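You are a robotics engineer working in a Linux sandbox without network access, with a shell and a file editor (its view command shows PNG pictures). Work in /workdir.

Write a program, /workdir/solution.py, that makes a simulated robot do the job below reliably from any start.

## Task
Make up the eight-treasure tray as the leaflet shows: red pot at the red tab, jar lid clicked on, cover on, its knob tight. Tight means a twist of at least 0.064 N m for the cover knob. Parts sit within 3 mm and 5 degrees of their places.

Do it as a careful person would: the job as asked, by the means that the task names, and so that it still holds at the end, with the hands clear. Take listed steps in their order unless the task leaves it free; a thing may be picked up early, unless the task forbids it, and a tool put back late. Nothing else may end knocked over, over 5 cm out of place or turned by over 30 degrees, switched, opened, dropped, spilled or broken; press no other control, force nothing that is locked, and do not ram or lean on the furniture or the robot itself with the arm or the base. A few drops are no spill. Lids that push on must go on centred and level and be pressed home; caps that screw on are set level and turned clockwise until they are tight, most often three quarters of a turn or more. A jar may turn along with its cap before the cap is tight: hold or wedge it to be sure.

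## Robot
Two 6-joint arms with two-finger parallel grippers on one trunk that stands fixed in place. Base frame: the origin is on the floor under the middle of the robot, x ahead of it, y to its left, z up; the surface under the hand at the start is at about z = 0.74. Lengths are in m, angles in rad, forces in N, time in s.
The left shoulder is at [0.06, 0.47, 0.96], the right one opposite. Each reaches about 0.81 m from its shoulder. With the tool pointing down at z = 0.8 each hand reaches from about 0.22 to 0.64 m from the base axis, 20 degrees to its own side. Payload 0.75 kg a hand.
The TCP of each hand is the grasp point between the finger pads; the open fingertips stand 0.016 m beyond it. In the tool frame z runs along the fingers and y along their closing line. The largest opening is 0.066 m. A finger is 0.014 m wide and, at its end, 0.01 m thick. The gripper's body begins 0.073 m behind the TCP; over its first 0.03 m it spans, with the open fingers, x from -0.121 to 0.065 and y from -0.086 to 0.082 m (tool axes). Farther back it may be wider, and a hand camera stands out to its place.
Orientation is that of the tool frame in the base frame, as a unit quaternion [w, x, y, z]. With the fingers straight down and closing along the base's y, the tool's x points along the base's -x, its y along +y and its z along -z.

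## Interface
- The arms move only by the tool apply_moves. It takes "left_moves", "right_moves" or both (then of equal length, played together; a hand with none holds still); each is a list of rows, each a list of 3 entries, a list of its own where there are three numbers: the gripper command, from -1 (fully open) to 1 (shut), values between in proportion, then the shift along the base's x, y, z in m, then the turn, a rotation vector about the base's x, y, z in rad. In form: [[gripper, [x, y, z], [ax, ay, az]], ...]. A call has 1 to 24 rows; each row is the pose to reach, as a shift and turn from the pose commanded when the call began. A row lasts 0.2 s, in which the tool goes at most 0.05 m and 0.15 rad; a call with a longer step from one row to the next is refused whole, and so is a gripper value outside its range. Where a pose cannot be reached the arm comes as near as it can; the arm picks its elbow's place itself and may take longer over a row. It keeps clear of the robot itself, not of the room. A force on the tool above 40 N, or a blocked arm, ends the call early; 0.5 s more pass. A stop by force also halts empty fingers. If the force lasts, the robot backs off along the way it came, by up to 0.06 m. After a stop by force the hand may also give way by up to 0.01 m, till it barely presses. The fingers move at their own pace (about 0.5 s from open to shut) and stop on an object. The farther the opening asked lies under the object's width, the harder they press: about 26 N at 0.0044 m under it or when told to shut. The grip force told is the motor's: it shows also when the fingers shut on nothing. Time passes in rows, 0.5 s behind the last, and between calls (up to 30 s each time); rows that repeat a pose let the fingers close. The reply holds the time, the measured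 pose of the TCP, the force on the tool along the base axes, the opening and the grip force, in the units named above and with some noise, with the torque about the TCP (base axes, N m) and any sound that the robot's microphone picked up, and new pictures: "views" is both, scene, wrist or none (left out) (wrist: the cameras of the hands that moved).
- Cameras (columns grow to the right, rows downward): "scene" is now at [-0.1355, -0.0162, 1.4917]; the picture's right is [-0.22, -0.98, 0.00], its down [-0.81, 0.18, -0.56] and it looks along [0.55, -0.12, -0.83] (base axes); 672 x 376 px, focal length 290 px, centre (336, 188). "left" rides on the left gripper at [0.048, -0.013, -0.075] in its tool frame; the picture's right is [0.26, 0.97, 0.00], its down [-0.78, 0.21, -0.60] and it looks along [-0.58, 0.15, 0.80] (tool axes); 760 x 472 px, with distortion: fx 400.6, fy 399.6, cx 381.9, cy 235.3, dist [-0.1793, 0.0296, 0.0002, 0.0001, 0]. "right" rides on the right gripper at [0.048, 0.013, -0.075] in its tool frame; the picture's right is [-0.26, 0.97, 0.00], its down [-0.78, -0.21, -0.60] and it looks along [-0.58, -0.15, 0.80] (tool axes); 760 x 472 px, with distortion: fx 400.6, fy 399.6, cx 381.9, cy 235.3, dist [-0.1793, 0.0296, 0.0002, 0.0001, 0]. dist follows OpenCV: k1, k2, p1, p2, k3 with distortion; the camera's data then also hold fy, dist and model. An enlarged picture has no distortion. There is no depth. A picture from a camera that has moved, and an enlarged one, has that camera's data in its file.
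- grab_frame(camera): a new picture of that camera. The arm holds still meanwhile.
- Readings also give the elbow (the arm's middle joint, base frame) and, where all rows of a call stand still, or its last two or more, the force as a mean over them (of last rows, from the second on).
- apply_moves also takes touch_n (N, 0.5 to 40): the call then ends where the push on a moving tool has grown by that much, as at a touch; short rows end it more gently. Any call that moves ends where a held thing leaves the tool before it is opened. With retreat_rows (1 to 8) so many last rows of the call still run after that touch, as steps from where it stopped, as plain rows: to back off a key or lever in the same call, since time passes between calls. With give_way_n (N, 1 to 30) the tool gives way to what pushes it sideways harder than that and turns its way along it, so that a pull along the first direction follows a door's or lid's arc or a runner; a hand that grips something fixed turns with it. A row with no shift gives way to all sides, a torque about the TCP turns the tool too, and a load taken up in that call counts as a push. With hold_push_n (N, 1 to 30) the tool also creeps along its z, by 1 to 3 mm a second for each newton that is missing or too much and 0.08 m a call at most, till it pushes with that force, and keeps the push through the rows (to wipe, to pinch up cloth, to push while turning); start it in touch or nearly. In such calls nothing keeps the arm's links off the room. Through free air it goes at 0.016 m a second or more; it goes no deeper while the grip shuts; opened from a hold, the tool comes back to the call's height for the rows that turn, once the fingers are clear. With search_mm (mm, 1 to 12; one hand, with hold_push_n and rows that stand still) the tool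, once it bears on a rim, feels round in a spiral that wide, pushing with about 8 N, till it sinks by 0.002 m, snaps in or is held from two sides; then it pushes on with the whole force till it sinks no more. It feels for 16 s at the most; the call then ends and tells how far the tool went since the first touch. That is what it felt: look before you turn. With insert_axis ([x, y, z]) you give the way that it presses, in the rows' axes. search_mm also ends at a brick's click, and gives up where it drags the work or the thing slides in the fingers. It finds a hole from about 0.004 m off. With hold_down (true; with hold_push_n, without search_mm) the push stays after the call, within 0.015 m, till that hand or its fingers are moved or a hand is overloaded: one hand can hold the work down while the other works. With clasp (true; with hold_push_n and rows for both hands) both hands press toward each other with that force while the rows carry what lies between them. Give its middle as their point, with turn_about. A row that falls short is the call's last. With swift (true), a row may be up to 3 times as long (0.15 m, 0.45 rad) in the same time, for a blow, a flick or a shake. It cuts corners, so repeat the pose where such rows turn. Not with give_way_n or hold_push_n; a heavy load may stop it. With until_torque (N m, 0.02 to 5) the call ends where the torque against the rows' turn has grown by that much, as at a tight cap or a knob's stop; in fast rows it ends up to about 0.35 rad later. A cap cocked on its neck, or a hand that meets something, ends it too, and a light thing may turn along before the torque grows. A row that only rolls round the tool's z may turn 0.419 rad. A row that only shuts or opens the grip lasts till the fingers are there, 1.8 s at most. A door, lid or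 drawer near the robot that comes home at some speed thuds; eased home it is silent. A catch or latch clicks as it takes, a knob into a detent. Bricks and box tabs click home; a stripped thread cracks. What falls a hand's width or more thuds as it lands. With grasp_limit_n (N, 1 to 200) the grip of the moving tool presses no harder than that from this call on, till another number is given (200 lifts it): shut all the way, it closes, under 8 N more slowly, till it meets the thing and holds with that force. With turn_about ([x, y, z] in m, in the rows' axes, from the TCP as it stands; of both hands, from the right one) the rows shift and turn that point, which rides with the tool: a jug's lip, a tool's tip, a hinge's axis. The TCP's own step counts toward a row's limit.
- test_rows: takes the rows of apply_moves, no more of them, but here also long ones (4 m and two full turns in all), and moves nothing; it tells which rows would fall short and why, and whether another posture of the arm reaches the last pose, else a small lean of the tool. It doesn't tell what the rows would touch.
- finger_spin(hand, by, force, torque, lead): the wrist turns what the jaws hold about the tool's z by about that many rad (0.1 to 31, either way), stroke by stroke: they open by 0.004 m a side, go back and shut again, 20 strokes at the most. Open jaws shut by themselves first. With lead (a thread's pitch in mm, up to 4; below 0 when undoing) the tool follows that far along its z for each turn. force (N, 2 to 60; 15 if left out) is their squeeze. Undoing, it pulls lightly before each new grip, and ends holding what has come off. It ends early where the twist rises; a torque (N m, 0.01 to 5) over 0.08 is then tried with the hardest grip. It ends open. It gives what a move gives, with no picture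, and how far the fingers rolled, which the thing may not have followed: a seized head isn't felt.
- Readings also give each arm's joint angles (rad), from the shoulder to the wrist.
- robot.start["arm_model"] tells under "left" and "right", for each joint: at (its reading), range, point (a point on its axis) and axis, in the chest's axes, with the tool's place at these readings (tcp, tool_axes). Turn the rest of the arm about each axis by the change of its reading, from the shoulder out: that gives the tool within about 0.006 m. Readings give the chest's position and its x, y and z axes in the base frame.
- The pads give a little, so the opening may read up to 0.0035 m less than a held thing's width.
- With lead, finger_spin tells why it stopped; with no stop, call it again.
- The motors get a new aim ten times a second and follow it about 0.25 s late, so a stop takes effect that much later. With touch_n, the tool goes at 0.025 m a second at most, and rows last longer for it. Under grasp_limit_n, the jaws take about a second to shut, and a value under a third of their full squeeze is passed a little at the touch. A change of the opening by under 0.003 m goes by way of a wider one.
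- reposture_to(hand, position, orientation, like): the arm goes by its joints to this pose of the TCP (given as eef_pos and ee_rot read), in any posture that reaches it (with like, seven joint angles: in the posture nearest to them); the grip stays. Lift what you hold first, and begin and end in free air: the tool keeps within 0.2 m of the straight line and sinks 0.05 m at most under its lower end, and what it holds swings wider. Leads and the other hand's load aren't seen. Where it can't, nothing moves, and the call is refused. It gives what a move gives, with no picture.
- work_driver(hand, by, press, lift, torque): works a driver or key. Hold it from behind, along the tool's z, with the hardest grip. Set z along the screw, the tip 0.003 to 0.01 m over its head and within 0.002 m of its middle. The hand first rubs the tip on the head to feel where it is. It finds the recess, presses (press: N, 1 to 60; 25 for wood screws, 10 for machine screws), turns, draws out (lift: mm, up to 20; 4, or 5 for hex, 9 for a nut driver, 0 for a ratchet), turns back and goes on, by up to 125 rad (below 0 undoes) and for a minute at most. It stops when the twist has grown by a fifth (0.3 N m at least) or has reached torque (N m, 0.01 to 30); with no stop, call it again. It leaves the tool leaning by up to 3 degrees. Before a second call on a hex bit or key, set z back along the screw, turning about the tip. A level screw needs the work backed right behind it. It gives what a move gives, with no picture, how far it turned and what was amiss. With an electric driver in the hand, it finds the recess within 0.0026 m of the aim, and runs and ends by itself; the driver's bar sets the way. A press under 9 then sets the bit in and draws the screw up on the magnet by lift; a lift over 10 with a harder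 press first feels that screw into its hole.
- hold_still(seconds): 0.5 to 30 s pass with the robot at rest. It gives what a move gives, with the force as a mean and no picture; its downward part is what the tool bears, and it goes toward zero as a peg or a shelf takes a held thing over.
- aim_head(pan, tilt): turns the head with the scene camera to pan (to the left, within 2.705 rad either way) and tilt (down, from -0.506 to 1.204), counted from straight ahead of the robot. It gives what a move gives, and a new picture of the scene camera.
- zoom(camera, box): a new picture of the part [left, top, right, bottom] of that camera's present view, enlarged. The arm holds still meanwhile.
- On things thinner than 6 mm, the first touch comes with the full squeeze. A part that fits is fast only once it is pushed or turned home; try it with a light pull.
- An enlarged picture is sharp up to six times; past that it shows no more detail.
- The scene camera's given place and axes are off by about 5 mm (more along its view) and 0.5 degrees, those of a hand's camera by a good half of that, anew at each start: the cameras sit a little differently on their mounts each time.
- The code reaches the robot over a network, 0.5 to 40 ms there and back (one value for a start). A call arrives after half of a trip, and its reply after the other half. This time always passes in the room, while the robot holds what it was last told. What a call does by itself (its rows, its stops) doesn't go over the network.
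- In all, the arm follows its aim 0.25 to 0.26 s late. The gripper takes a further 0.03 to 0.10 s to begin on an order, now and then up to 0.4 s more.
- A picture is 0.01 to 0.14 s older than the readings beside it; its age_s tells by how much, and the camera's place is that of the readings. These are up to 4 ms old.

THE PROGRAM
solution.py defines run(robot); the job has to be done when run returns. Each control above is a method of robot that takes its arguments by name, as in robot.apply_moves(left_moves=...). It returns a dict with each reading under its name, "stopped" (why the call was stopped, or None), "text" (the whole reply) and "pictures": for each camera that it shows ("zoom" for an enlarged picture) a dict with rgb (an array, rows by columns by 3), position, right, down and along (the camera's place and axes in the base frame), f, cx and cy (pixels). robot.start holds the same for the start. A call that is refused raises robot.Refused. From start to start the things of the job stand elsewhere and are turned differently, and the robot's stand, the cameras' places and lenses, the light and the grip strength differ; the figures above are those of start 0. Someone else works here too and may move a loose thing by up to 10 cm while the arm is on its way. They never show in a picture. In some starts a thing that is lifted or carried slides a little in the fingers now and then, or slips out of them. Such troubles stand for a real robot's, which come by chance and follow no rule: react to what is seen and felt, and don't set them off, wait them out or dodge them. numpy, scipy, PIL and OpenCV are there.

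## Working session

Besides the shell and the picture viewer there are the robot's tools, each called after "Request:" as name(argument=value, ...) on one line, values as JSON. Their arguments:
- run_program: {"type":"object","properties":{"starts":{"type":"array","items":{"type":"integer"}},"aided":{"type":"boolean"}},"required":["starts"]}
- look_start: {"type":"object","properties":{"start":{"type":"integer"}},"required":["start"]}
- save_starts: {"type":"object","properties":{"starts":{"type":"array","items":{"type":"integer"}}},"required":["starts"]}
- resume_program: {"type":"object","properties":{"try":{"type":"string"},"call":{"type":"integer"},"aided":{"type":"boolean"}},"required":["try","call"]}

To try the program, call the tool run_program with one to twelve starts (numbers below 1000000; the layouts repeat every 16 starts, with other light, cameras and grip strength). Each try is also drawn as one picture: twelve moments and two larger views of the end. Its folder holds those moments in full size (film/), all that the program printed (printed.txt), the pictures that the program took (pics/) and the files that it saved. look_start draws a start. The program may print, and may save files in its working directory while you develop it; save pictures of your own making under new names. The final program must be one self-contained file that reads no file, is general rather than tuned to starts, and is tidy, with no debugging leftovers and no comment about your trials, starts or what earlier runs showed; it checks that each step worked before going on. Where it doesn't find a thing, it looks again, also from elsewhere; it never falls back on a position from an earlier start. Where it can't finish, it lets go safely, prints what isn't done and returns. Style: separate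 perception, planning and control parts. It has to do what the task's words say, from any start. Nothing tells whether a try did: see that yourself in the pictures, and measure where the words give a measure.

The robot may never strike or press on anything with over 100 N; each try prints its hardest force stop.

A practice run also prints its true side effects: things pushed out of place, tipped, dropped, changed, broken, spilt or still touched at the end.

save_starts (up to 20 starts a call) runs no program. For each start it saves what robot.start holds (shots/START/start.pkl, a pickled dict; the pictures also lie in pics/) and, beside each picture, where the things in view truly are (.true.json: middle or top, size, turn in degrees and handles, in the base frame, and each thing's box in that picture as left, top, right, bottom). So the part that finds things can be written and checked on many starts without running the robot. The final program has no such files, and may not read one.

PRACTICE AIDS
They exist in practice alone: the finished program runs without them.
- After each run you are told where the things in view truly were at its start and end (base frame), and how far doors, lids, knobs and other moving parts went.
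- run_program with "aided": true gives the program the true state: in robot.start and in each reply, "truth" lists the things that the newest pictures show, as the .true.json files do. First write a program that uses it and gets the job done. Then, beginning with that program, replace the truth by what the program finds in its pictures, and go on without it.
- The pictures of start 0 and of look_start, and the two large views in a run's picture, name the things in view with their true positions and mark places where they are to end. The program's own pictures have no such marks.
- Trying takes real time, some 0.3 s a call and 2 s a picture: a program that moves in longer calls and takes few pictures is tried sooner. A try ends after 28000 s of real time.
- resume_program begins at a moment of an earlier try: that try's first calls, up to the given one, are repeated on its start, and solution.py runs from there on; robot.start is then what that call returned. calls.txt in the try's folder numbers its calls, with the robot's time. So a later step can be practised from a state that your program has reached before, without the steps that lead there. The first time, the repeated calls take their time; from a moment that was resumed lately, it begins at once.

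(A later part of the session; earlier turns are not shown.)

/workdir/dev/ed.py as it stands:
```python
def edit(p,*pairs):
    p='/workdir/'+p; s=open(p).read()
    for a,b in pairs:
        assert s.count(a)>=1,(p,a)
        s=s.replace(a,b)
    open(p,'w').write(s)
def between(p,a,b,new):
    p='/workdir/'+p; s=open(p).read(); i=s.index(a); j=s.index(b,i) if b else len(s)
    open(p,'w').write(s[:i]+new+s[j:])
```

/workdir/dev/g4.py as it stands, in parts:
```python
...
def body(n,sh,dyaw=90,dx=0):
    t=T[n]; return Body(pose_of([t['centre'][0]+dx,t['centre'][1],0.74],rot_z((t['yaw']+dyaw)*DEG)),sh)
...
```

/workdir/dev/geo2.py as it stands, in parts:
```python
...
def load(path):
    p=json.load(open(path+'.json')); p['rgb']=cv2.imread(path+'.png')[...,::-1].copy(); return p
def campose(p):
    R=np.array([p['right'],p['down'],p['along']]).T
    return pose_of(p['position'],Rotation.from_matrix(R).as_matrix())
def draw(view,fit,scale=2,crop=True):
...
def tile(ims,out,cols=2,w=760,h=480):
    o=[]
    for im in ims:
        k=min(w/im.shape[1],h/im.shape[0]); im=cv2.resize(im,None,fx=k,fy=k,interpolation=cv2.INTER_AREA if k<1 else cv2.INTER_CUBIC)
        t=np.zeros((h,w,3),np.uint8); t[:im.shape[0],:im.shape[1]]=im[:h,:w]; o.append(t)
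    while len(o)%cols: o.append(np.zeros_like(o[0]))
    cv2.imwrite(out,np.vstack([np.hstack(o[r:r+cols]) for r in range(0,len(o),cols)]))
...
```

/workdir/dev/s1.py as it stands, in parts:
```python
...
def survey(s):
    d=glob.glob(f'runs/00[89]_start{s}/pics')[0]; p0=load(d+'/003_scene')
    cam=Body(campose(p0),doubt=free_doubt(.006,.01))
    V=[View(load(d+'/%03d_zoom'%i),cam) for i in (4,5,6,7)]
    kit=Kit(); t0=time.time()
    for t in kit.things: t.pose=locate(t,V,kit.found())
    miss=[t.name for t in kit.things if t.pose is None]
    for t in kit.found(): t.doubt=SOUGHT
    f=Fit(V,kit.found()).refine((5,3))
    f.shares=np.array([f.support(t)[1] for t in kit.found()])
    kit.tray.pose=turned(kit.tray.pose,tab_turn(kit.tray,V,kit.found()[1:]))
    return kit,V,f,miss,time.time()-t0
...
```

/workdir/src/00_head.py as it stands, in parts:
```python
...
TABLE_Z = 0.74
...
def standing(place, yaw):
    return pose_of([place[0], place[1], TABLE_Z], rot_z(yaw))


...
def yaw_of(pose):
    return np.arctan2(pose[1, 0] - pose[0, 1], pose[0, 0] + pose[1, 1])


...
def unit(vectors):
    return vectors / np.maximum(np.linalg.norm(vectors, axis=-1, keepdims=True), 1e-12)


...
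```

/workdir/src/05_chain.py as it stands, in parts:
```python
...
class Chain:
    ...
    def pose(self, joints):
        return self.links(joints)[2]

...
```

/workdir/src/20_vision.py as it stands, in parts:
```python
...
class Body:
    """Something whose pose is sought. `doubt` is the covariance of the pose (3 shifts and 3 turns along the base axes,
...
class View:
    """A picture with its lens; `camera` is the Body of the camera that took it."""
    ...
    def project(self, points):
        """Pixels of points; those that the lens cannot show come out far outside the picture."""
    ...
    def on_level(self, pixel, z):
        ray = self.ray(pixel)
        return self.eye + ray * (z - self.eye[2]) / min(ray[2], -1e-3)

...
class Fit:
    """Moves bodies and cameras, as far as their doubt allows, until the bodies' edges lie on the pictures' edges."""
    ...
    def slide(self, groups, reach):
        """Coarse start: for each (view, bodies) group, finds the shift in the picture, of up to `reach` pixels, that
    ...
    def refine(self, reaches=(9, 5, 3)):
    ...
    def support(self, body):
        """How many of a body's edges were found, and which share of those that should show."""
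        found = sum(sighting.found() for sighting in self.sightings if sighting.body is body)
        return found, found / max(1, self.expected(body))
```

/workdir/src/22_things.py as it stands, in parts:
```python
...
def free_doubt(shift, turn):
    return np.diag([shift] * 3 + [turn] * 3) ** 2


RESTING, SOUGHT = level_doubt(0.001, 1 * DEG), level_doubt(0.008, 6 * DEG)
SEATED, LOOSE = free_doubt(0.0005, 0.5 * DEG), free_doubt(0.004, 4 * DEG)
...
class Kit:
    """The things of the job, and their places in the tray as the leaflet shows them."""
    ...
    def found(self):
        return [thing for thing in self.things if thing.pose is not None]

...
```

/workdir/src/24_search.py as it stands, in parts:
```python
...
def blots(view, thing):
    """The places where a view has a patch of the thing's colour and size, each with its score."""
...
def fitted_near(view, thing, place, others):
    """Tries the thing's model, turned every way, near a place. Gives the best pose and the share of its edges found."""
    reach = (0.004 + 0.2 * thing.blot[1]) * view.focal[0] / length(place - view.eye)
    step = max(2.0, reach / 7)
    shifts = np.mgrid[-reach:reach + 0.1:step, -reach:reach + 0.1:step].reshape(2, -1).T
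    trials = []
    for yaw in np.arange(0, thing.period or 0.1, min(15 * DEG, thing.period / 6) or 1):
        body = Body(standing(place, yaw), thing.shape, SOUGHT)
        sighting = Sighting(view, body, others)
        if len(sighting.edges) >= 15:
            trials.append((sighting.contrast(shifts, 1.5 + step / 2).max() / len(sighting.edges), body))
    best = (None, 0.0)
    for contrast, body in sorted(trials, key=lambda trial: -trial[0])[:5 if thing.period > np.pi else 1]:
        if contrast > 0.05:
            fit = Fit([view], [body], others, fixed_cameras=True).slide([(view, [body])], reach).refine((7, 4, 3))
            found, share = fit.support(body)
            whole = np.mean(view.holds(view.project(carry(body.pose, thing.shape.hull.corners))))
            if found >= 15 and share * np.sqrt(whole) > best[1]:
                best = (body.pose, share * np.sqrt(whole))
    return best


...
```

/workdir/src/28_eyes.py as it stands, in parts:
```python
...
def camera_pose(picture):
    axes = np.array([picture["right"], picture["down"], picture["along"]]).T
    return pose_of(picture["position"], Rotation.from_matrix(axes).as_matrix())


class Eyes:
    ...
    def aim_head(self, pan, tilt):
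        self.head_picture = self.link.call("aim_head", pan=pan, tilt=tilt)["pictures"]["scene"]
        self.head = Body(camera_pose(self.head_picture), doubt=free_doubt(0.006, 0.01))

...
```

View /workdir/start0/pics/000_scene.png

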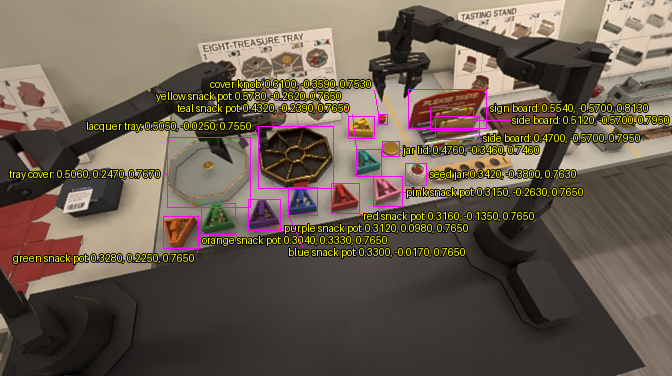

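```bash
cd /workdir && ls runs runs/010* runs/010*/pics | head -120; cat runs/010*/dev.txt | cut -c1-330; cat shots/0/pics/000_scene.true.json | head -c 3500
```

```text
runs:
002_start0
003_start0
004_start0
005_start0
006_start1
007_start1
008_start0
008_start1
008_start2
008_start3
008_start4
008_start5
008_start6
008_start7
009_start10
009_start11
009_start12
009_start13
009_start14
009_start15
009_start8
009_start9
010_start0
011_start0

runs/010_start0:
calls.txt
dev.txt
film
film.png
hand0.pkl
hand1.pkl
hand2.pkl
hand3.pkl
look001.jpg
look001.pkl
look002.jpg
look002.pkl
look003.jpg
look003.pkl
look004.jpg
look004.pkl
look005.jpg
look005.pkl
look006.jpg
look006.pkl
look007.jpg
look007.pkl
look008.jpg
look008.pkl
look009.jpg
look009.pkl
look010.jpg
look010.pkl
look011.jpg
look011.pkl
look012.jpg
look012.pkl
look013.jpg
look013.pkl
look014.jpg
look014.pkl
look015.jpg
look015.pkl
look016.jpg
look016.pkl
look017.jpg
look017.pkl
look018.jpg
look018.pkl
look019.jpg
look019.pkl
look020.jpg
look020.pkl
look021.jpg
look021.pkl
look022.jpg
look022.pkl
pics
printed.txt
solution.py

runs/010_start0/pics:
000_left.json
000_left.png
000_right.json
000_right.png
000_scene.json
000_scene.png
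003_left.json
003_left.png
004_right.json
004_right.png
005_scene.json
005_scene.png
006_zoom.json
006_zoom.png
007_zoom.json
007_zoom.png
008_zoom.json
008_zoom.png
009_zoom.json
009_zoom.png
012_right.json
012_right.png
014_right.json
014_right.png
015_zoom.json
015_zoom.png
018_zoom.json
018_zoom.png
020_zoom.json
020_zoom.png
024_zoom.json
024_zoom.png
029_right.json
029_right.png
032_right.json
032_right.png
left True [-1.8 -0.6  2.7  1.3 -1.9 -0.9]
right True [-2.1 -2.3  3.   0.3  1.8  0.3]
[('tray', '[515.9 -25.5   0. ] [   0.    -0.  -179.9]'), ('red pot', '[ 319.1 -135.7   -0. ] [-0.  -0.   1.8]'), ('teal pot', '[ 435.5 -239.7   -0. ] [-0.  0.  5.]'), ('orange pot', '[305.1 332.3  -0. ] [ -0.   -0.  174.2]'), ('purple pot', '[314.3  96.7  -0. ] [ 0.  -0.  -1.4]'), ('yellow pot', '[ 581.6 -262.5    0. ] [-0.  -0.
  look001 t=22 right corr [ 5.9 -3.7  2.6] [ 1.2 -2.6  0.5] sd [1.6 0.9 0.9] tra:58/60 ora:147/184 gre:178/197 cov:543/788  0.6s
  look002 t=24 right corr [-0.2 -0.1  0.5] [ 0.  -0.1 -0. ] sd [1.1 0.7 0.7] tra:88/102 ora:141/184 gre:191/211 cov:544/790  0.7s
  look003 t=48 right corr [-2.5  1.2  0.1] [0.4 0.1 0.4] sd [0.6 0.7 0.3] tra:123/126 red:192/194 yel:80/85 blu:100/117 pin:121/145 jar:3/18  1.0s
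entry [-1.6 -1.9 -0.5 -5.7  7.9 -4.3]
  look004 t=51 right corr [ 0.   0.2 -0.3] [-0.1 -0.  -0. ] sd [0.5 0.6 0.2] tra:102/112 red:130/134 yel:19/23 blu:28/45 pin:81/116  0.7s
down [0.5 0.8 1.2 0.9 1.3 0.5]
down [0.5 0.8 1.2 0.9 1.3 0.5]
  look005 t=54 right corr [ 0.  -0.1  0.2] [0. 0. 0.] sd [0.5 0.6 0.1] tra:57/63 red:117/124 blu:34/48 pin:62/69  0.5s
{'name': 'red snack pot', 'centre': [0.316, -0.135, 0.765], 'size': [0.085, 0.075, 0.051], 'yaw': -88.0, 'tilt': 0, 'foot_top_z': [0.74, 0.791]}
gap 0.0112 26.1
  look006 t=56 right corr [-0.1  0.1  0.2] [ 0. -0.  0.] sd [0.5 0.5 0.4] tra:34/37 red:91/100 blu:35/49 pin:66/67  0.5s
hold [-4.9 -0.6 52.6] [ 319.3 -137.8    0.2] [-1.8 -0.2  1.4] {'name': 'red snack pot', 'centre': [0.316, -0.136, 0.766], 'size': [0.085, 0.075, 0.051], 'yaw': -88.0, 'tilt': 0, 'foot_top_z': [0.74, 0.791]}
F 0 [ 0.3 -0.4  0.1 -1.2 -1.1  1.1] [0.7, -0.2, -0.4] [0.05, -0.03, 0.01] [  0.3 -19.1  -9.9   0.9   1.6   2. ]
F 5 [ 0.5  0.  -0.   1.  -2.7  1.2] [0.8, 0.2, 4.7] [-0.15, 0.13, 0.04] [ 1.9 -8.7 -6.9  3.9  3.4  2. ]
F 10 [ 0.4 -0.1 -0.   0.8 -2.5  3.2] [-0.2, 0.1, 6.4] [0.08, -0.04, 0.04] [ 1.2  0.4 -5.1  4.6  6.4  4. ]
F 15 [ 0.5 -0.1 -0.   0.5 -2.3  1.1] [-0.6, -0.5, 10.5] [0.09, -0.13, 0.11] [ 1.1  8.8 -0.9  5.3  4.9  7.6]
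F 20 [ 0.5 -0.1 -0.1  0.7 -0.9 -0.8] [0.1, -0.4, 15.0] [0.08, -0.17, 0.07] [ 2.6 14.6  6.5  4.2  3.2  2. ]
  look007 t=66 right corr [-0.2  0.   0.2] [-0.  0.  0.] sd [0.5 0.5 0.4] tra:34/37 red:91/100 blu:35/51 pin:69/69  0.5s
[ 319.8 -138.     0.3] [-2.2 -0.3  1.4]
F 10 [ 0.2 -0.1  0.  -0.2 -0.1 -0. ] [1.1, 0.0, 8.0] [0.04, -0.02, 0.03] [ 4.1 -0.8 -1.   0.8  1.4  3. ]
F 0 [ 0.2 -0.   0.1 -1.2 -1.6  2.6] [0.1, 1.0, -0.2] [0.11, 0.04, 0.04] [  1.7 -20.6  -7.2   1.7   0.8   3. ]
  look008 t=73 right corr [ 0.3  0.  -0.3] [-0.   0.  -0.1] sd [0.6 0.6 0.4] tra:57/58 red:89/99 blu:49/69 pin:139/173 jar:0/13  0.6s
hold [-4.8 -0.4 52.5] [ 319.5 -138.    50. ] [-1.5  0.   1.6] {'name': 'red snack pot', 'centre': [0.316, -0.136, 0.815], 'size': [0.085, 0.075, 0.051], 'yaw': -88.0, 'tilt': 0, 'foot_top_z': [0.79, 0.841]}
leeway 0.09034382260499774
  look009 t=77 right corr [0.4 0.3 0.2] [-0.   0.4 -0.1] sd [0.9 1.  0.5] tra:93/114 red:94/100 tea:67/96 cov:27/27  0.7s
hold [-4.5  0.3 51.9] [444.2 -25.6  61.2] [1.7 0.5 0.6] {'name': 'red snack pot', 'centre': [0.442, -0.026, 0.826], 'size': [0.085, 0.075, 0.051], 'yaw': -90.0, 'tilt': 1, 'foot_top_z': [0.799, 0.852]}
  look010 t=79 right corr [ 0.3 -0.   0.1] [ 0.  -0.3  0. ] sd [1.  1.  0.5] tra:103/115 red:76/100 cov:15/15 AMISS ['teal pot'] 0.9s
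[-0.4  0.1  1.2  1.8 -1.6  0.4]
[-1.3 -0.4 -2.9 -3.8  2.4 -0.5]
[-0.4 -0.5 -2.  -1.2  1.2  1.3]
  look011 t=84 right corr [-0.2 -0.4  0.4] [-0.   0.1 -0. ] sd [1.3 1.2 0.4] tra:92/114 red:65/71  0.3s
[0.2 1.2 2.4] [ 0.2  0.3 -0.3] {'name': 'red snack pot', 'centre': [0.443, -0.025, 0.771], 'size': [0.085, 0.075, 0.051], 'yaw': -90.0, 'tilt': 0, 'foot_top_z': [0.746, 0.797]}
  look012 t=89 right corr [-0.1  0.5 -0.2] [ 0.1 -0.1 -0.2] sd [0.6 0.8 0.4] tra:187/229 red:139/144 tea:64/94 cov:16/16  0.7s
[0.1 0.6 2.2] [-0.1  0.2 -0.1] {'name': 'red snack pot', 'centre': [0.443, -0.025, 0.771], 'size': [0.085, 0.075, 0.051], 'yaw': -90.0, 'tilt': 0, 'foot_top_z': [0.746, 0.797]} {'name': 'lacquer tray', 'centre': [0.504, -0.025, 0.755], 'size': [0.235, 0.252, 0.031], 'yaw': -90.0, 'tilt': 0, 'foot_top_z': [0.74, 0.771]}
  look013 t=92 right corr [ 0.1 -0.1 -0.3] [-0.3  0.   0.2] sd [0.9 0.9 0.3] tra:96/110 red:19/24 tea:69/92 lid:27/27  0.6s
gap 0.0089
[-2.3 -6.   0.2  3.5 -2.5  6.8] [4.4, 5.8, -1.6]
[ -2.8 -14.9  -0.1   5.6  -1.8   6.8] [5.3, 5.8, -1.6]
[ -3.2 -25.   -0.2   4.6  -0.8   8.3] [4.5, 5.5, -1.4]
  look014 t=108 right corr [-0.1  0.3  0.3] [-0. -0. -0.] sd [0.8 0.9 1.1] tea:28/40 yel:14/19 lid:30/30 AMISS ['tray'] 0.6s
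[515.5 -25.8   0. ] [  0.   0. 180.] {'name': 'lacquer tray', 'centre': [0.501, -0.051, 0.755], 'size': [0.235, 0.252, 0.031], 'yaw': -90.0, 'tilt': 0, 'foot_top_z': [0.74, 0.771]}
taken
  look015 t=112 right corr [ 0.5 -0.1  0.7] [-0.2 -0.1  0.3] sd [0.8 0.7 0.5] yel:150/168 pin:92/101 jar:82/135 lid:50/50 kno:41/54  0.5s
  look016 t=114 right corr [-0.5 -0.8  1.3] [-0.2  0.   0.2] sd [0.9 0.8 0.5] yel:117/128 pin:88/103 jar:83/130 lid:37/37 kno:43/55  0.7s
  look017 t=118 right corr [-0.5  0.4 -0.2] [0.1 0.1 0.1] sd [0.9 0.8 0.8] tea:48/69 yel:108/112 lid:42/44 kno:41/52  0.5s
  look018 t=121 right corr [-0.  -0.4  0.4] [-0.1  0.   0.1] sd [1.  0.7 0.7] tea:47/61 yel:81/83 lid:50/50 kno:34/46  0.5s
  look019 t=125 right corr [ 0.8  1.3 -2. ] [ 0.2 -0.1 -0.2] sd [1.  0.9 0.8] yel:87/87 kno:31/36  0.3s
  look020 t=127 right corr [ 0.1  0.1 -0.9] [ 0.3  0.1 -0.3] sd [1.  0.8 0.5] yel:104/111 kno:37/47  0.3s
  look021 t=133 left corr [-5.3  4.9 -0.3] [-0.8  0.6  0.1] sd [4.8 5.  0.2] tra:18/31 cov:380/402  0.6s
  look022 t=135 left corr [-1.9  0.6  0.1] [-0.9  0.4  1. ] sd [4.1 4.2 0.2] cov:416/425 AMISS ['tray'] 1.1s
{"time_s": 0.0, "things": [{"name": "lacquer tray", "centre": [0.505, -0.025, 0.755], "size": [0.235, 0.252, 0.031], "yaw": -90.0, "tilt": 0, "foot_top_z": [0.74, 0.771], "box": [258, 126, 333, 188]}, {"name": "red snack pot", "centre": [0.316, -0.135, 0.765], "size": [0.085, 0.075, 0.051], "yaw": -88.0, "tilt": 0, "foot_top_z": [0.74, 0.791], "box": [331, 183, 359, 213]}, {"name": "teal snack pot", "centre": [0.432, -0.239, 0.765], "size": [0.085, 0.075, 0.051], "yaw": -85.0, "tilt": 0, "foot_top_z": [0.74, 0.791], "box": [356, 149, 381, 176]}, {"name": "orange snack pot", "centre": [0.304, 0.333, 0.765], "size": [0.085, 0.075, 0.051], "yaw": 84.0, "tilt": 0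, "foot_top_z": [0.74, 0.791], "box": [163, 216, 198, 248]}, {"name": "purple snack pot", "centre": [0.312, 0.098, 0.765], "size": [0.085, 0.075, 0.051], "yaw": -92.0, "tilt": 0, "foot_top_z": [0.74, 0.791], "box": [248, 199, 280, 230]}, {"name": "yellow snack pot", "centre": [0.578, -0.262, 0.765], "size": [0.085, 0.075, 0.051], "yaw": 5.0, "tilt": 0, "foot_top_z": [0.74, 0.791], "box": [348, 116, 374, 138]}, {"name": "blue snack pot", "centre": [0.33, -0.017, 0.765], "size": [0.085, 0.075, 0.051], "yaw": -94.0, "tilt": 0, "foot_top_z": [0.74, 0.791], "box": [288, 187, 317, 215]}, {"name": "pink snack pot", "centre": [0.315, -0.263, 0.765], "size": [0.085, 0.075, 0.051], "yaw": -80.0, "tilt": 0, "foot_top_z": [0.74, 0.791], "box": [373, 176, 402, 206]}, {"name": "green snack pot", "centre": [0.328, 0.225, 0.765], "size": [0.085, 0.075, 0.051], "yaw": -88.0, "tilt": 0, "foot_top_z": [0.74, 0.791], "box": [201, 203, 235, 234]}, {"name": "seed jar", "centre": [0.342, -0.38, 0.763], "size": [0.056, 0.056, 0.047], "yaw": -100.0, "tilt": 0, "foot_top_z": [0.74, 0.787], "box": [405, 163, 426, 185]}, {"name": "tray cover", "centre": [0.506, 0.247, 0.767], "size": [0.233, 0.233, 0.054], "yaw": -91.0, "tilt": 0, "foot_top_z": [0.74, 0.794], "box": [167, 137, 250, 207]}, {"name": "jar lid", "centre": [0.476, -0.346, 0.746], "size": [0.057, 0.057, 0.012], "yaw": 91.0, "tilt": 0, "foot_top_z": [0.74, 0.752], "box": [382, 141, 399, 156]}, {"name": "cover knob", "centre": [0.61, -0.359, 0.753], "size": [0.03, 0.03, 0.026], "yaw": 167.0, "tilt": 0, "foot_top_z": [0.74, 0.766], "box": [378, 114, 387, 124]}, {"name": "side board", "centre": [0.47, -0.57, 0.795], "size": [0.132, 0.006, 0.099], "yaw": -90.0, "tilt": 0, "foot_top_z": [0.746, 0.845], "box": [435, 116, 479, 139]}, {"name": "sign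 board", "centre": [0.554, -0.57, 0.813], "size": [0.262, 0.006, 0.134], "yaw": -90.0, "tilt": 0, "foot_top_z": [0.746, 0.88], "box": [408, 89, 486, 128]}, {"name": "side board", "centre": [0.512, -0.57, 0.795], "size": [0.132, 0.006, 0.099], "yaw": -90.0, "tilt": 0, "foot_top_z": [0.746, 0.845], "box": [430, 107, 473, 130]}]}
```

```bash
cd /workdir && ls tmp pics; export OMP_NUM_THREADS=1; python3 - <<'E'
import cv2,numpy as np
ims=[cv2.imread('runs/010_start0/look%03d.jpg'%i) for i in (15,17,19,21)]
cv2.imwrite('tmp/a.png',np.vstack([np.hstack(ims[:2]),np.hstack(ims[2:])]))
E
cat runs/010_start0/calls.txt | tail -5; cat runs/011_start0/dev.txt
```

```text
pics:

tmp:
M0.pkl
a.png
b.png
c.png
g4.pkl
h0.png
h8.png
m0.png
m1.png
o1
o2
survey0.pkl
survey1.pkl
survey10.pkl
survey11.pkl
survey12.pkl
survey13.pkl
survey14.pkl
survey15.pkl
survey2.pkl
survey3.pkl
survey4.pkl
survey5.pkl
survey6.pkl
survey7.pkl
survey8.pkl
survey9.pkl
93 132.8 s apply_moves
94 132.8 s grab_frame
95 135.3 s apply_moves
96 135.3 s grab_frame
97 137.7 s apply_moves
0.9 0.6 [ -3.1  21.   48.4 -12.    9.8  -2. ] [528.7 114.8 997. ]  []
0.95 0.5 [ -3.4  23.8  47.5 -21.1  16.6  -3. ] [ 535.9  122.  1004. ]  []
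0.95 0.42 [ -4.1  46.3  47.4 -11.9  24.6 -21. ] [ 539.1  126.6 1023.8]  []
0.95 0.35 [ -4.1  64.1  60.  -13.9  26.9 -35. ] [ 541.3  129.1 1037.3]  []
1.0 0.28 [ -4.4  55.3  54.6 -11.9  26.9 -40. ] [ 544.4  132.9 1041.9]  []
1.1 0.5 [-4.5 16.3 14.3  9.1  0.5 -7. ] [537.3 127.  913.8]  []
1.17 0.5 [-4.7 15.  12.4 -7.   3.4  5. ] [535.4 122.1 861.8]  []
1.21 0.5 [-4.7 11.7 16.9  0.  -3.  -2. ] [532.3 119.3 832.9]  []
1.24 0.5 [ -4.6 -11.2  55.3 -12.  -23.6   5. ] [529.8 114.5 813.5]  []
1.26 0.45 [ -4.6 -28.9 102.7 -11.9 -19.9   5. ] [529.5 114.2 812.4]  ['right hand out of reach, approached as far as the arm can: row 2 (row 2: joint 2 at its end (1 is at the shoulder); short by 0.003 m and 0.0 rad)']
1.1 0.6 [ -3.8  12.1  74.9  -4.8 -13.1   2. ] [523.1 108.2 845.6]  []
time_s: 19.8
left_eef_pos: [0.3427, 0.0899, 0.9851]
left_ee_rot: [-0.003, -0.002, 1.0, 0.004]
left_contact_force: [-0.7, 0.5, 0.6]
left_torque: [0.02, 0.0, 0.03]
left_finger_gap: 0.0661
left_grasp_force: 0.1
left_joint angles: [0.932, 0.421, 0.0, 1.234, 0.0, 1.497, 0.934]
left_elbow: [0.1689, 0.3281, 1.2073]
right_eef_pos: [0.5231, 0.1082, 0.8456]
right_ee_rot: [0.379, -0.393, 0.818, 0.181]
right_contact_force: [6.5, 6.6, -2.4]
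right_torque: [-0.09, 0.04, 0.01]
right_finger_gap: 0.0659
right_grasp_force: 0.1
right_joint angles: [0.895, 1.112, 0.0, 0.675, -0.005, 0.487, 0.002]
right_elbow: [0.2434, -0.2405, 1.0391]
right joints allow a turn about the tool's z of: [2.967, -2.967]
chest position: [0.0, -0.0002, 0.96]
chest axes: [[1.0, 0.0, 0.0], [0.0, 1.0, 0.0], [0.0, 0.0, 1.0]]
head pan, tilt: [-0.223, 0.974]
dict_keys(['stopped', 'text', 'taken', 'truth', 'pictures'])
```

View /workdir/tmp/a.png

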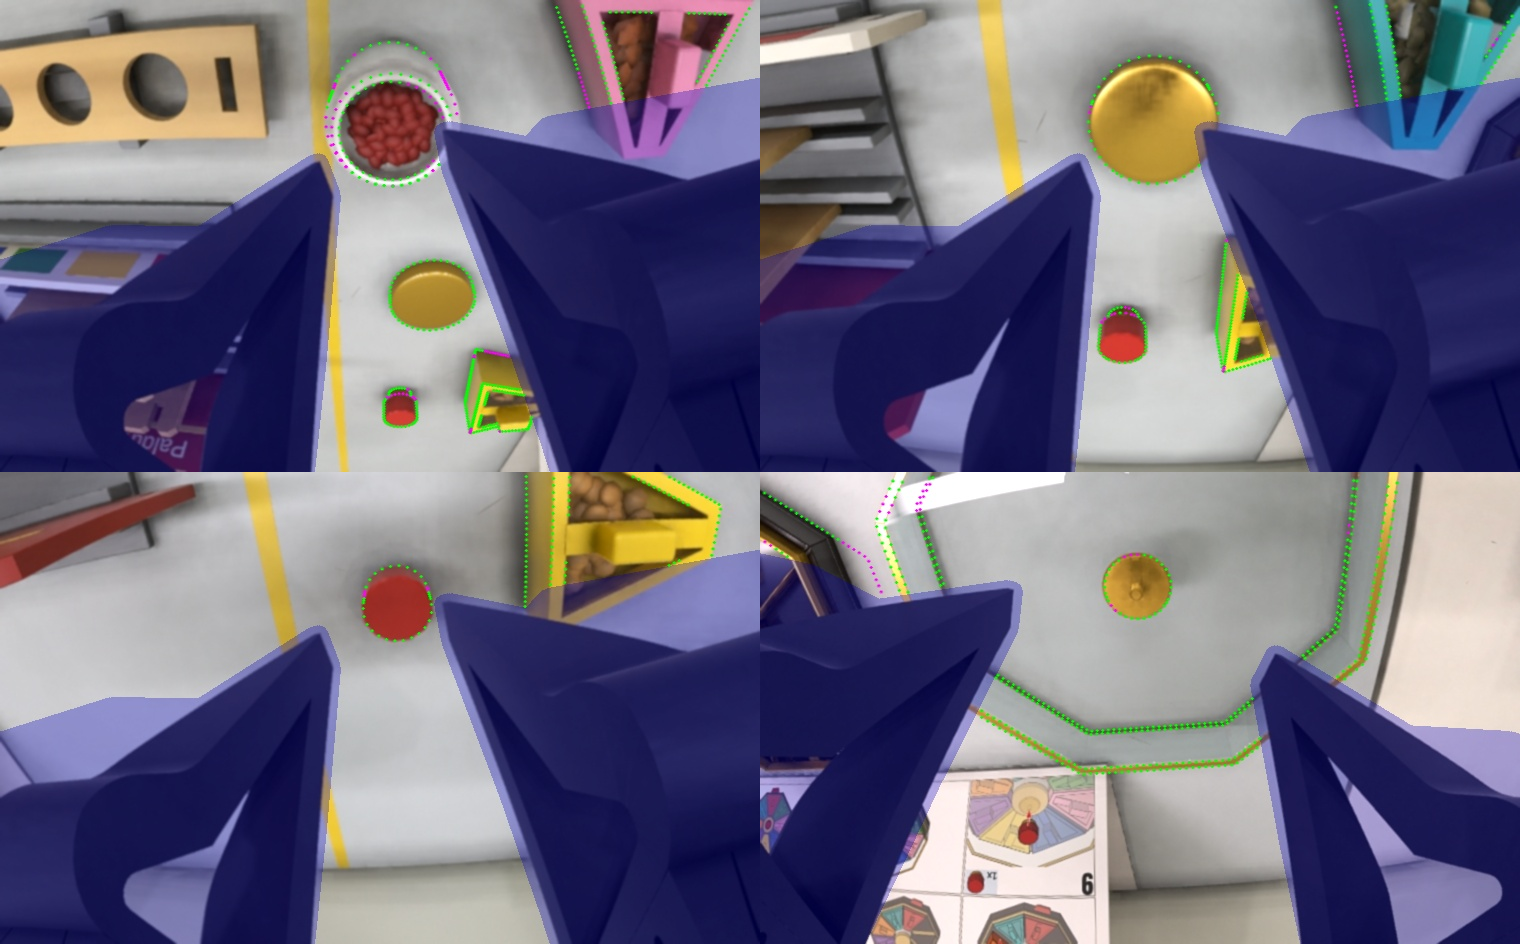

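```bash
cd /workdir && export OMP_NUM_THREADS=1 OPENBLAS_NUM_THREADS=1; cat > dev/s2.py <<'E'
exec(open('/workdir/dev/geo2.py').read())
s=12
d=glob.glob(f'runs/00[89]_start{s}/pics')[0]; cam=Body(campose(load(d+'/003_scene')))
V=[View(load(d+'/%03d_zoom'%i),cam) for i in (4,5,6,7)]; kit=Kit(); t=kit.cover
L=sorted([(sc,pl,k) for k,v in enumerate(V) for sc,pl in blots(v,t)],key=lambda x:-x[0])
ims=[]
for i,(sc,pl,k) in enumerate(L):
    if abs(pl[0]-.5)<.05 and abs(pl[1]-.24)<.05:
        P,sh=fitted_near(V[k],t,pl,[]); print(i,sc,pl*1e3,k,sh)
        if P is None: continue
        for doubt in (SOUGHT,SOUGHT+np.diag([0,0,.005,.005,.005,0])**2):
            b=Body(P,t.shape,doubt); f=Fit([V[k]],[b],fixed_cameras=True).refine((7,4,3)); print(f.support(b),b.pose[:3,3]*1e3); ims.append(draw(V[k],f,3))
tile(ims,'tmp/a.png',2,700,480)
E
python3 dev/s2.py
```

```text
0 0.61197096 [525. 251. 740.] 0 0.4605782876810016
(326, 0.47246376811594204) [523.26 252.45 740.  ]
(617, 0.9376899696048632) [512.57 247.15 755.95]
1 0.61157477 [525. 251. 740.] 2 0.4305732484076433
(342, 0.4362244897959184) [527.53 256.05 740.  ]
(759, 0.9705882352941176) [512.39 247.04 756.11]
```

View /workdir/tmp/a.png

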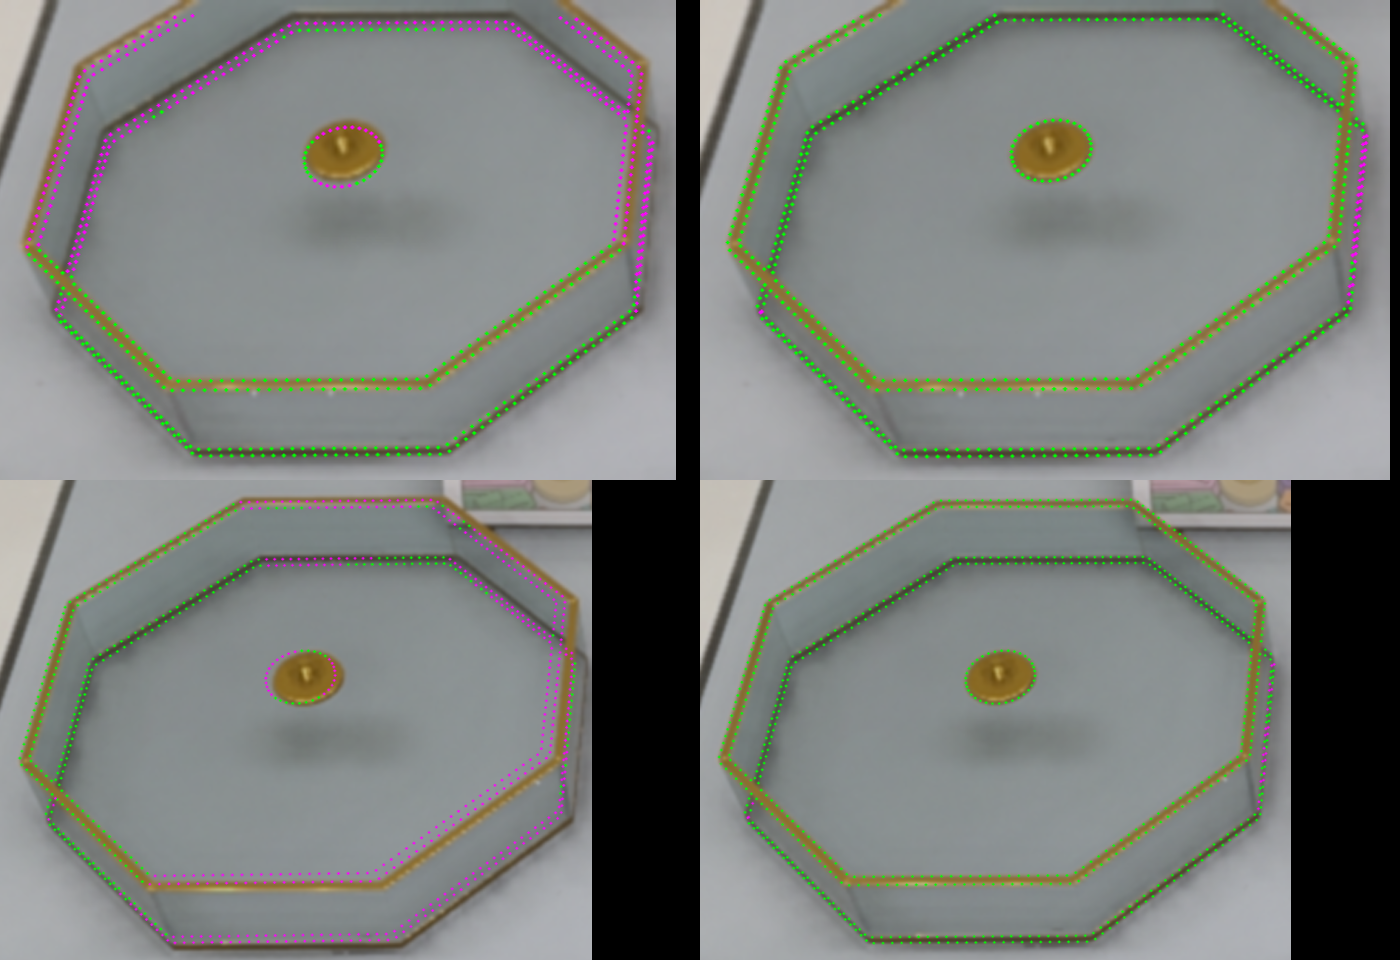

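```bash
cd /workdir && export OMP_NUM_THREADS=1 OPENBLAS_NUM_THREADS=1; python3 - <<'E'
exec(open('dev/ed.py').read())
edit('src/22_things.py',('''RESTING, SOUGHT =''','''def doubt_along(shift):
    return np.outer(np.r_[shift, 0, 0, 0], np.r_[shift, 0, 0, 0])


RESTING, SOUGHT ='''))
edit('src/24_search.py',('''        body = Body(standing(place, yaw), thing.shape, SOUGHT)
''','''        body = Body(standing(place, yaw), thing.shape, SOUGHT + doubt_along(0.01 * unit(place - view.eye)))
'''),('''best = (body.pose, share * np.sqrt(whole))''','''on_table = view.on_level(view.project(body.pose[:3, 3]), TABLE_Z)
                best = (standing(on_table, yaw_of(body.pose)), share * np.sqrt(whole))'''))
edit('src/28_eyes.py',('''        self.head = Body(camera_pose(self.head_picture), doubt=free_doubt(0.006, 0.01))''','''        pose = camera_pose(self.head_picture)
        self.head = Body(pose, doubt=free_doubt(0.006, 0.01) + doubt_along(0.012 * pose[:3, 2]))'''))
edit('dev/s1.py',('cam=Body(campose(p0),doubt=free_doubt(.006,.01))','cam=Body(campose(p0),doubt=free_doubt(.006,.01)+doubt_along(0.012*campose(p0)[:3,2]))'),
('f=Fit(V,kit.found()).refine((5,3))','f=Fit(V,kit.found()).slide([(v,[t]) for v in V for t in kit.found()],8).refine((5,3))'))
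E
(python3 dev/s1.py 0 1 2 3 4 5 6 7 > tmp/o1 &  python3 dev/s1.py 8 9 10 11 12 13 14 15 > tmp/o2; wait); cat tmp/o1 tmp/o2
```

```text
0 [] 8.1s mean [ 2.85 -0.72] max dev 1.8 yaw 0.6 tab -180 [0.91 1.   0.93 1.   1.   0.99 0.99 0.92 0.98 0.96 0.78 1.   0.96]
1 [] 8.5s mean [-13.81  -3.39] max dev 4.2 yaw 1.0 tab 179 [0.91 1.   1.   0.96 1.   0.97 0.99 1.   0.82 0.98 0.84 1.   0.95]
2 [] 8.8s mean [ 5.23 -7.52] max dev 5.6 yaw 1.2 tab 179 [0.91 1.   0.93 0.96 1.   0.95 0.99 1.   1.   0.95 0.86 0.99 0.95]
3 [] 6.8s mean [8.84 6.59] max dev 1.6 yaw 0.4 tab -180 [0.94 1.   0.99 1.   1.   0.98 0.99 0.96 0.99 0.95 0.9  1.   0.94]
4 [] 5.4s mean [ 7.61 -0.57] max dev 3.6 yaw 0.9 tab 180 [0.92 0.98 0.97 0.99 1.   0.81 0.98 0.99 0.91 0.99 0.75 1.   0.96]
5 [] 7.0s mean [14.77 -4.56] max dev 3.0 yaw 0.8 tab -180 [0.92 1.   0.78 1.   1.   0.99 0.99 0.96 0.99 0.97 0.87 1.   0.94]
6 [] 6.4s mean [-0.12 -0.11] max dev 2.7 yaw 0.7 tab -180 [0.93 1.   1.   0.98 1.   0.99 0.99 0.99 0.97 1.   0.86 1.   0.96]
7 [] 7.1s mean [ 0.52 -1.01] max dev 1.7 yaw 0.5 tab -180 [0.95 1.   0.99 1.   1.   1.   0.99 1.   1.   0.98 0.85 1.   0.66]
8 [] 9.7s mean [-3.39  4.09] max dev 1.7 yaw 0.5 tab 180 [0.92 1.   1.   1.   1.   1.   0.99 1.   0.95 0.98 0.92 1.   0.95]
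9 [] 10.2s mean [-15.46   1.19] max dev 1.0 yaw 0.6 tab -180 [0.93 1.   0.94 0.99 1.   0.98 0.71 1.   0.93 0.99 0.8  1.   0.98]
10 [] 6.6s mean [ 6.12 -0.41] max dev 1.5 yaw 0.6 tab -180 [0.89 1.   0.99 0.99 1.   1.   0.99 0.99 0.95 0.99 0.81 1.   0.96]
11 [] 6.6s mean [6.27 9.35] max dev 2.6 yaw 0.8 tab -180 [0.86 1.   0.99 0.98 1.   0.98 0.98 0.97 0.98 0.92 0.79 1.   0.96]
12 [] 8.2s mean [8.58 2.22] max dev 1.0 yaw 0.5 tab 180 [0.91 1.   0.88 0.98 1.   0.97 0.99 1.   0.95 0.95 0.8  1.   0.96]
13 [] 6.8s mean [ 4.26 -4.08] max dev 3.2 yaw 0.7 tab 180 [0.92 1.   0.98 1.   1.   1.   0.99 1.   0.99 0.98 0.8  1.   0.96]
14 [] 7.1s mean [6.55 2.64] max dev 1.2 yaw 0.4 tab -180 [0.87 0.87 0.93 0.99 1.   0.98 0.98 0.98 0.99 0.93 0.84 1.   0.95]
15 [] 6.8s mean [ 3.21 -5.85] max dev 2.6 yaw 0.7 tab 180 [0.91 0.96 1.   0.99 1.   1.   0.99 0.94 0.99 0.9  0.75 1.   0.97]
```

```bash
cd /workdir && export OMP_NUM_THREADS=1 OPENBLAS_NUM_THREADS=1; (timeout 560 python3 dev/p1.py 0 1 2 3 4 5 6 7 > tmp/o1 2>&1 &  timeout 560 python3 dev/p1.py 8 9 10 11 12 13 14 15 > tmp/o2 2>&1; wait); cat tmp/o1 tmp/o2
```

```text
0 shift [0. 0.] [] worst 1.57 (unshifted 1.57) 3.6s
    jar:R-20(0.9) lid:R20(1.7) red:R5(0.1) tea:R-0(0.2) ora:L>0.31,-0.11:20(3.3)R5(0.2) pur:L>0.37,0.09:-0(2.9)R20(0.3) yel:R>0.49,-0.36:-0(5.9)R45(3.5) blu:R>0.34,-0.14:-0(3.2)L30(0.6) pin:R>0.32,0.03:-0(2.9)L-15(0.5) gre:L10(0.8) cov:L30(1.2) kno:R20(0.4) 9s
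1 shift [-15. -25.] [] worst 0.66 (unshifted 1.60) 5.2s
    jar:R10(0.7) lid:R-15(1.5) red:R-0(0.0) tea:R-0(0.3) ora:L>0.31,-0.11:20(3.1)R-0(0.1) pur:L>0.34,0.09:-0(2.8)R15(0.2) yel:R40(3.5) blu:R30(1.8) pin:R35(2.1) gre:L10(1.0) cov:L30(1.3) kno:R25(0.6) 9s
2 shift [0. 0.] [] worst 1.60 (unshifted 1.60) 4.6s
    jar:R-20(0.9) lid:R-20(1.8) red:R5(0.1) tea:R-0(0.2) ora:L>0.34,-0.12:20(3.3)R5(0.2) pur:L>0.37,0.09:-0(2.9)R20(0.3) yel:R45(3.7) blu:R>0.34,-0.14:-0(3.2)L30(0.6) pin:R>0.31,-0.09:-0(3.0)L20(0.4) gre:L10(0.9) cov:L30(1.2) kno:R20(0.6) 11s
3 shift [0. 0.] [] worst 1.56 (unshifted 1.56) 4.7s
    jar:R-20(0.9) lid:R20(1.6) red:R5(0.1) tea:R-0(0.1) ora:L>0.34,-0.11:-20(3.2)R5(0.1) pur:L>0.37,0.09:-0(2.9)R20(0.3) yel:R>0.35,-0.13:5(5.9)R45(3.5) blu:R40(2.8) pin:R>0.33,0.03:-0(3.0)L-15(0.5) gre:L5(0.9) cov:L30(1.2) kno:R20(0.6) 9s
4 shift [-35.  20.] ['blue pot'] worst 1.53 (unshifted inf) 3.6s
    aside L>0.40,0.07:-0(4.3) jar:R>0.40,-0.14:-0(4.0)L35(1.5) lid:R>0.40,-0.14:5(6.1)L35(3.4) red:R>0.44,-0.02:5(2.8)L15(0.3) tea:R30(1.9) ora:L>0.42,0.41:-0(5.4)L45(3.0) pur:L>0.49,0.45:-0(5.1)L40(2.6) yel:R>0.42,-0.11:35(6.9)L45(3.3) blu:L25(0.8) pin:R>0.42,-0.03:5(2.8)L15(0.3) gre:L-0(0.2) cov:L20(0.6) kno:R>0.40,-0.06:45(5.1)L20(0.4) 10s
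5 shift [0. 0.] [] worst 1.57 (unshifted 1.57) 3.6s
    jar:R-20(1.0) lid:R20(1.3) red:R5(0.1) tea:R-0(0.2) ora:L>0.34,-0.11:20(3.2)R5(0.1) pur:L>0.31,0.09:-0(2.9)R20(0.3) yel:R>0.58,-0.26:20(6.3)R45(3.6) blu:R>0.34,-0.14:-0(3.2)L30(0.6) pin:R>0.32,0.03:-0(2.9)L-15(0.5) gre:L15(0.9) cov:L30(1.2) kno:R20(0.5) 10s
6 shift [0. 0.] [] worst 1.55 (unshifted 1.55) 4.3s
    jar:R30(1.3) lid:R30(2.0) red:L10(0.1) tea:R10(0.8) ora:L>0.34,-0.06:-15(3.2)R15(0.5) pur:L40(2.3) yel:R>0.43,-0.13:15(6.2)L45(3.5) blu:L20(0.7) pin:L40(2.4) gre:L-5(0.2) cov:L20(0.6) kno:R30(1.0) 7s
7 shift [-25.  15.] [] worst 1.80 (unshifted inf) 5.8s
    jar:R35(1.7) lid:R35(2.5) red:L20(0.4) tea:R20(0.8) ora:L>0.37,-0.06:15(3.8)R25(1.0) pur:L40(2.6) yel:FAIL blu:L20(1.2) pin:R>0.37,-0.03:-0(2.8)L10(0.1) gre:L-0(0.2) cov:L20(0.6) kno:R35(6.8) 11s
8 shift [0. 0.] [] worst 1.57 (unshifted 1.57) 5.1s
    jar:R-20(0.9) lid:R20(1.6) red:R5(0.1) tea:R-0(0.2) ora:L>0.32,-0.12:-20(3.3)R5(0.4) pur:L>0.37,0.09:-0(2.9)R20(0.3) yel:R>0.44,-0.34:-0(5.9)R45(3.5) blu:R40(3.1) pin:R>0.33,0.03:-0(3.0)L-15(0.5) gre:L10(0.8) cov:L30(1.2) kno:R20(0.5) 10s
9 shift [-25.  30.] [] worst 1.28 (unshifted inf) 4.1s
    jar:R40(2.1) lid:R40(2.8) red:L20(0.4) tea:R15(0.8) ora:L>0.34,-0.06:-10(4.0)R30(1.4) pur:L40(2.3) yel:R>0.44,-0.11:20(6.2)L45(3.0) blu:L20(0.4) pin:R>0.34,-0.04:-0(2.7)L5(0.1) gre:L-0(0.2) cov:L20(0.6) kno:R40(1.5) 8s
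10 shift [0. 0.] [] worst 0.60 (unshifted 0.60) 4.1s
    jar:R40(2.1) lid:R40(2.9) red:L-0(0.0) tea:R20(1.0) ora:L35(1.7) pur:L30(1.7) yel:R>0.43,-0.08:10(4.1)L30(1.6) blu:L15(0.5) pin:L30(1.2) gre:L-5(0.2) cov:L10(0.3) kno:R35(1.7) 6s
11 shift [0. 0.] [] worst 0.24 (unshifted 0.24) 4.0s
    jar:R-0(0.5) lid:R5(1.2) red:R-0(0.1) tea:R-0(0.2) ora:L>0.41,0.02:-5(2.8)R10(0.1) pur:R5(0.4) yel:R30(1.5) blu:R20(1.4) pin:R20(0.8) gre:R20(0.6) cov:L50(3.5) kno:R5(0.1) 6s
12 shift [0. 0.] [] worst 1.57 (unshifted 1.57) 3.9s
    jar:R20(0.9) lid:R-20(1.8) red:R5(0.1) tea:R-0(0.2) ora:L>0.34,-0.11:-20(3.2)R5(0.1) pur:L>0.37,0.09:-0(2.9)R20(0.3) yel:R>0.44,-0.36:-0(5.9)R45(3.5) blu:R>0.34,-0.14:-0(3.2)L30(0.6) pin:R>0.33,0.03:-0(3.0)L-15(0.5) gre:L10(0.8) cov:L30(1.2) kno:R20(0.5) 9s
13 shift [-20. -25.] [] worst 0.60 (unshifted 1.60) 4.0s
    jar:R10(0.6) lid:R10(1.2) red:R-0(0.0) tea:R-0(0.1) ora:L>0.32,-0.11:20(3.1)R-0(0.1) pur:L>0.31,0.09:-0(2.8)R15(0.1) yel:R>0.68,-0.29:40(6.2)R35(1.9) blu:R30(1.7) pin:R30(2.3) gre:L15(0.9) cov:L30(1.2) kno:R25(0.7) 7s
14 shift [0. 0.] [] worst 0.24 (unshifted 0.24) 4.7s
    jar:R-0(0.4) lid:R5(1.2) red:R-0(0.0) tea:R-0(0.2) ora:L>0.34,0.06:-0(2.6)R10(0.2) pur:R5(0.4) yel:R20(1.3) blu:R20(1.4) pin:R20(0.8) gre:R25(0.7) cov:L50(3.5) kno:R10(0.2) 7s
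15 shift [0. 0.] [] worst 0.58 (unshifted 0.58) 4.4s
    jar:R10(0.7) lid:R15(1.3) red:R-0(0.1) tea:R-0(0.2) ora:L>0.45,0.01:15(3.9)R15(0.2) pur:R>0.63,-0.44:-0(2.9)R20(0.3) yel:R30(2.2) blu:R35(1.9) pin:R35(2.8) gre:R25(0.7) cov:L>0.43,0.08:10(4.7)R25(0.8) kno:R25(0.7) 7s
```

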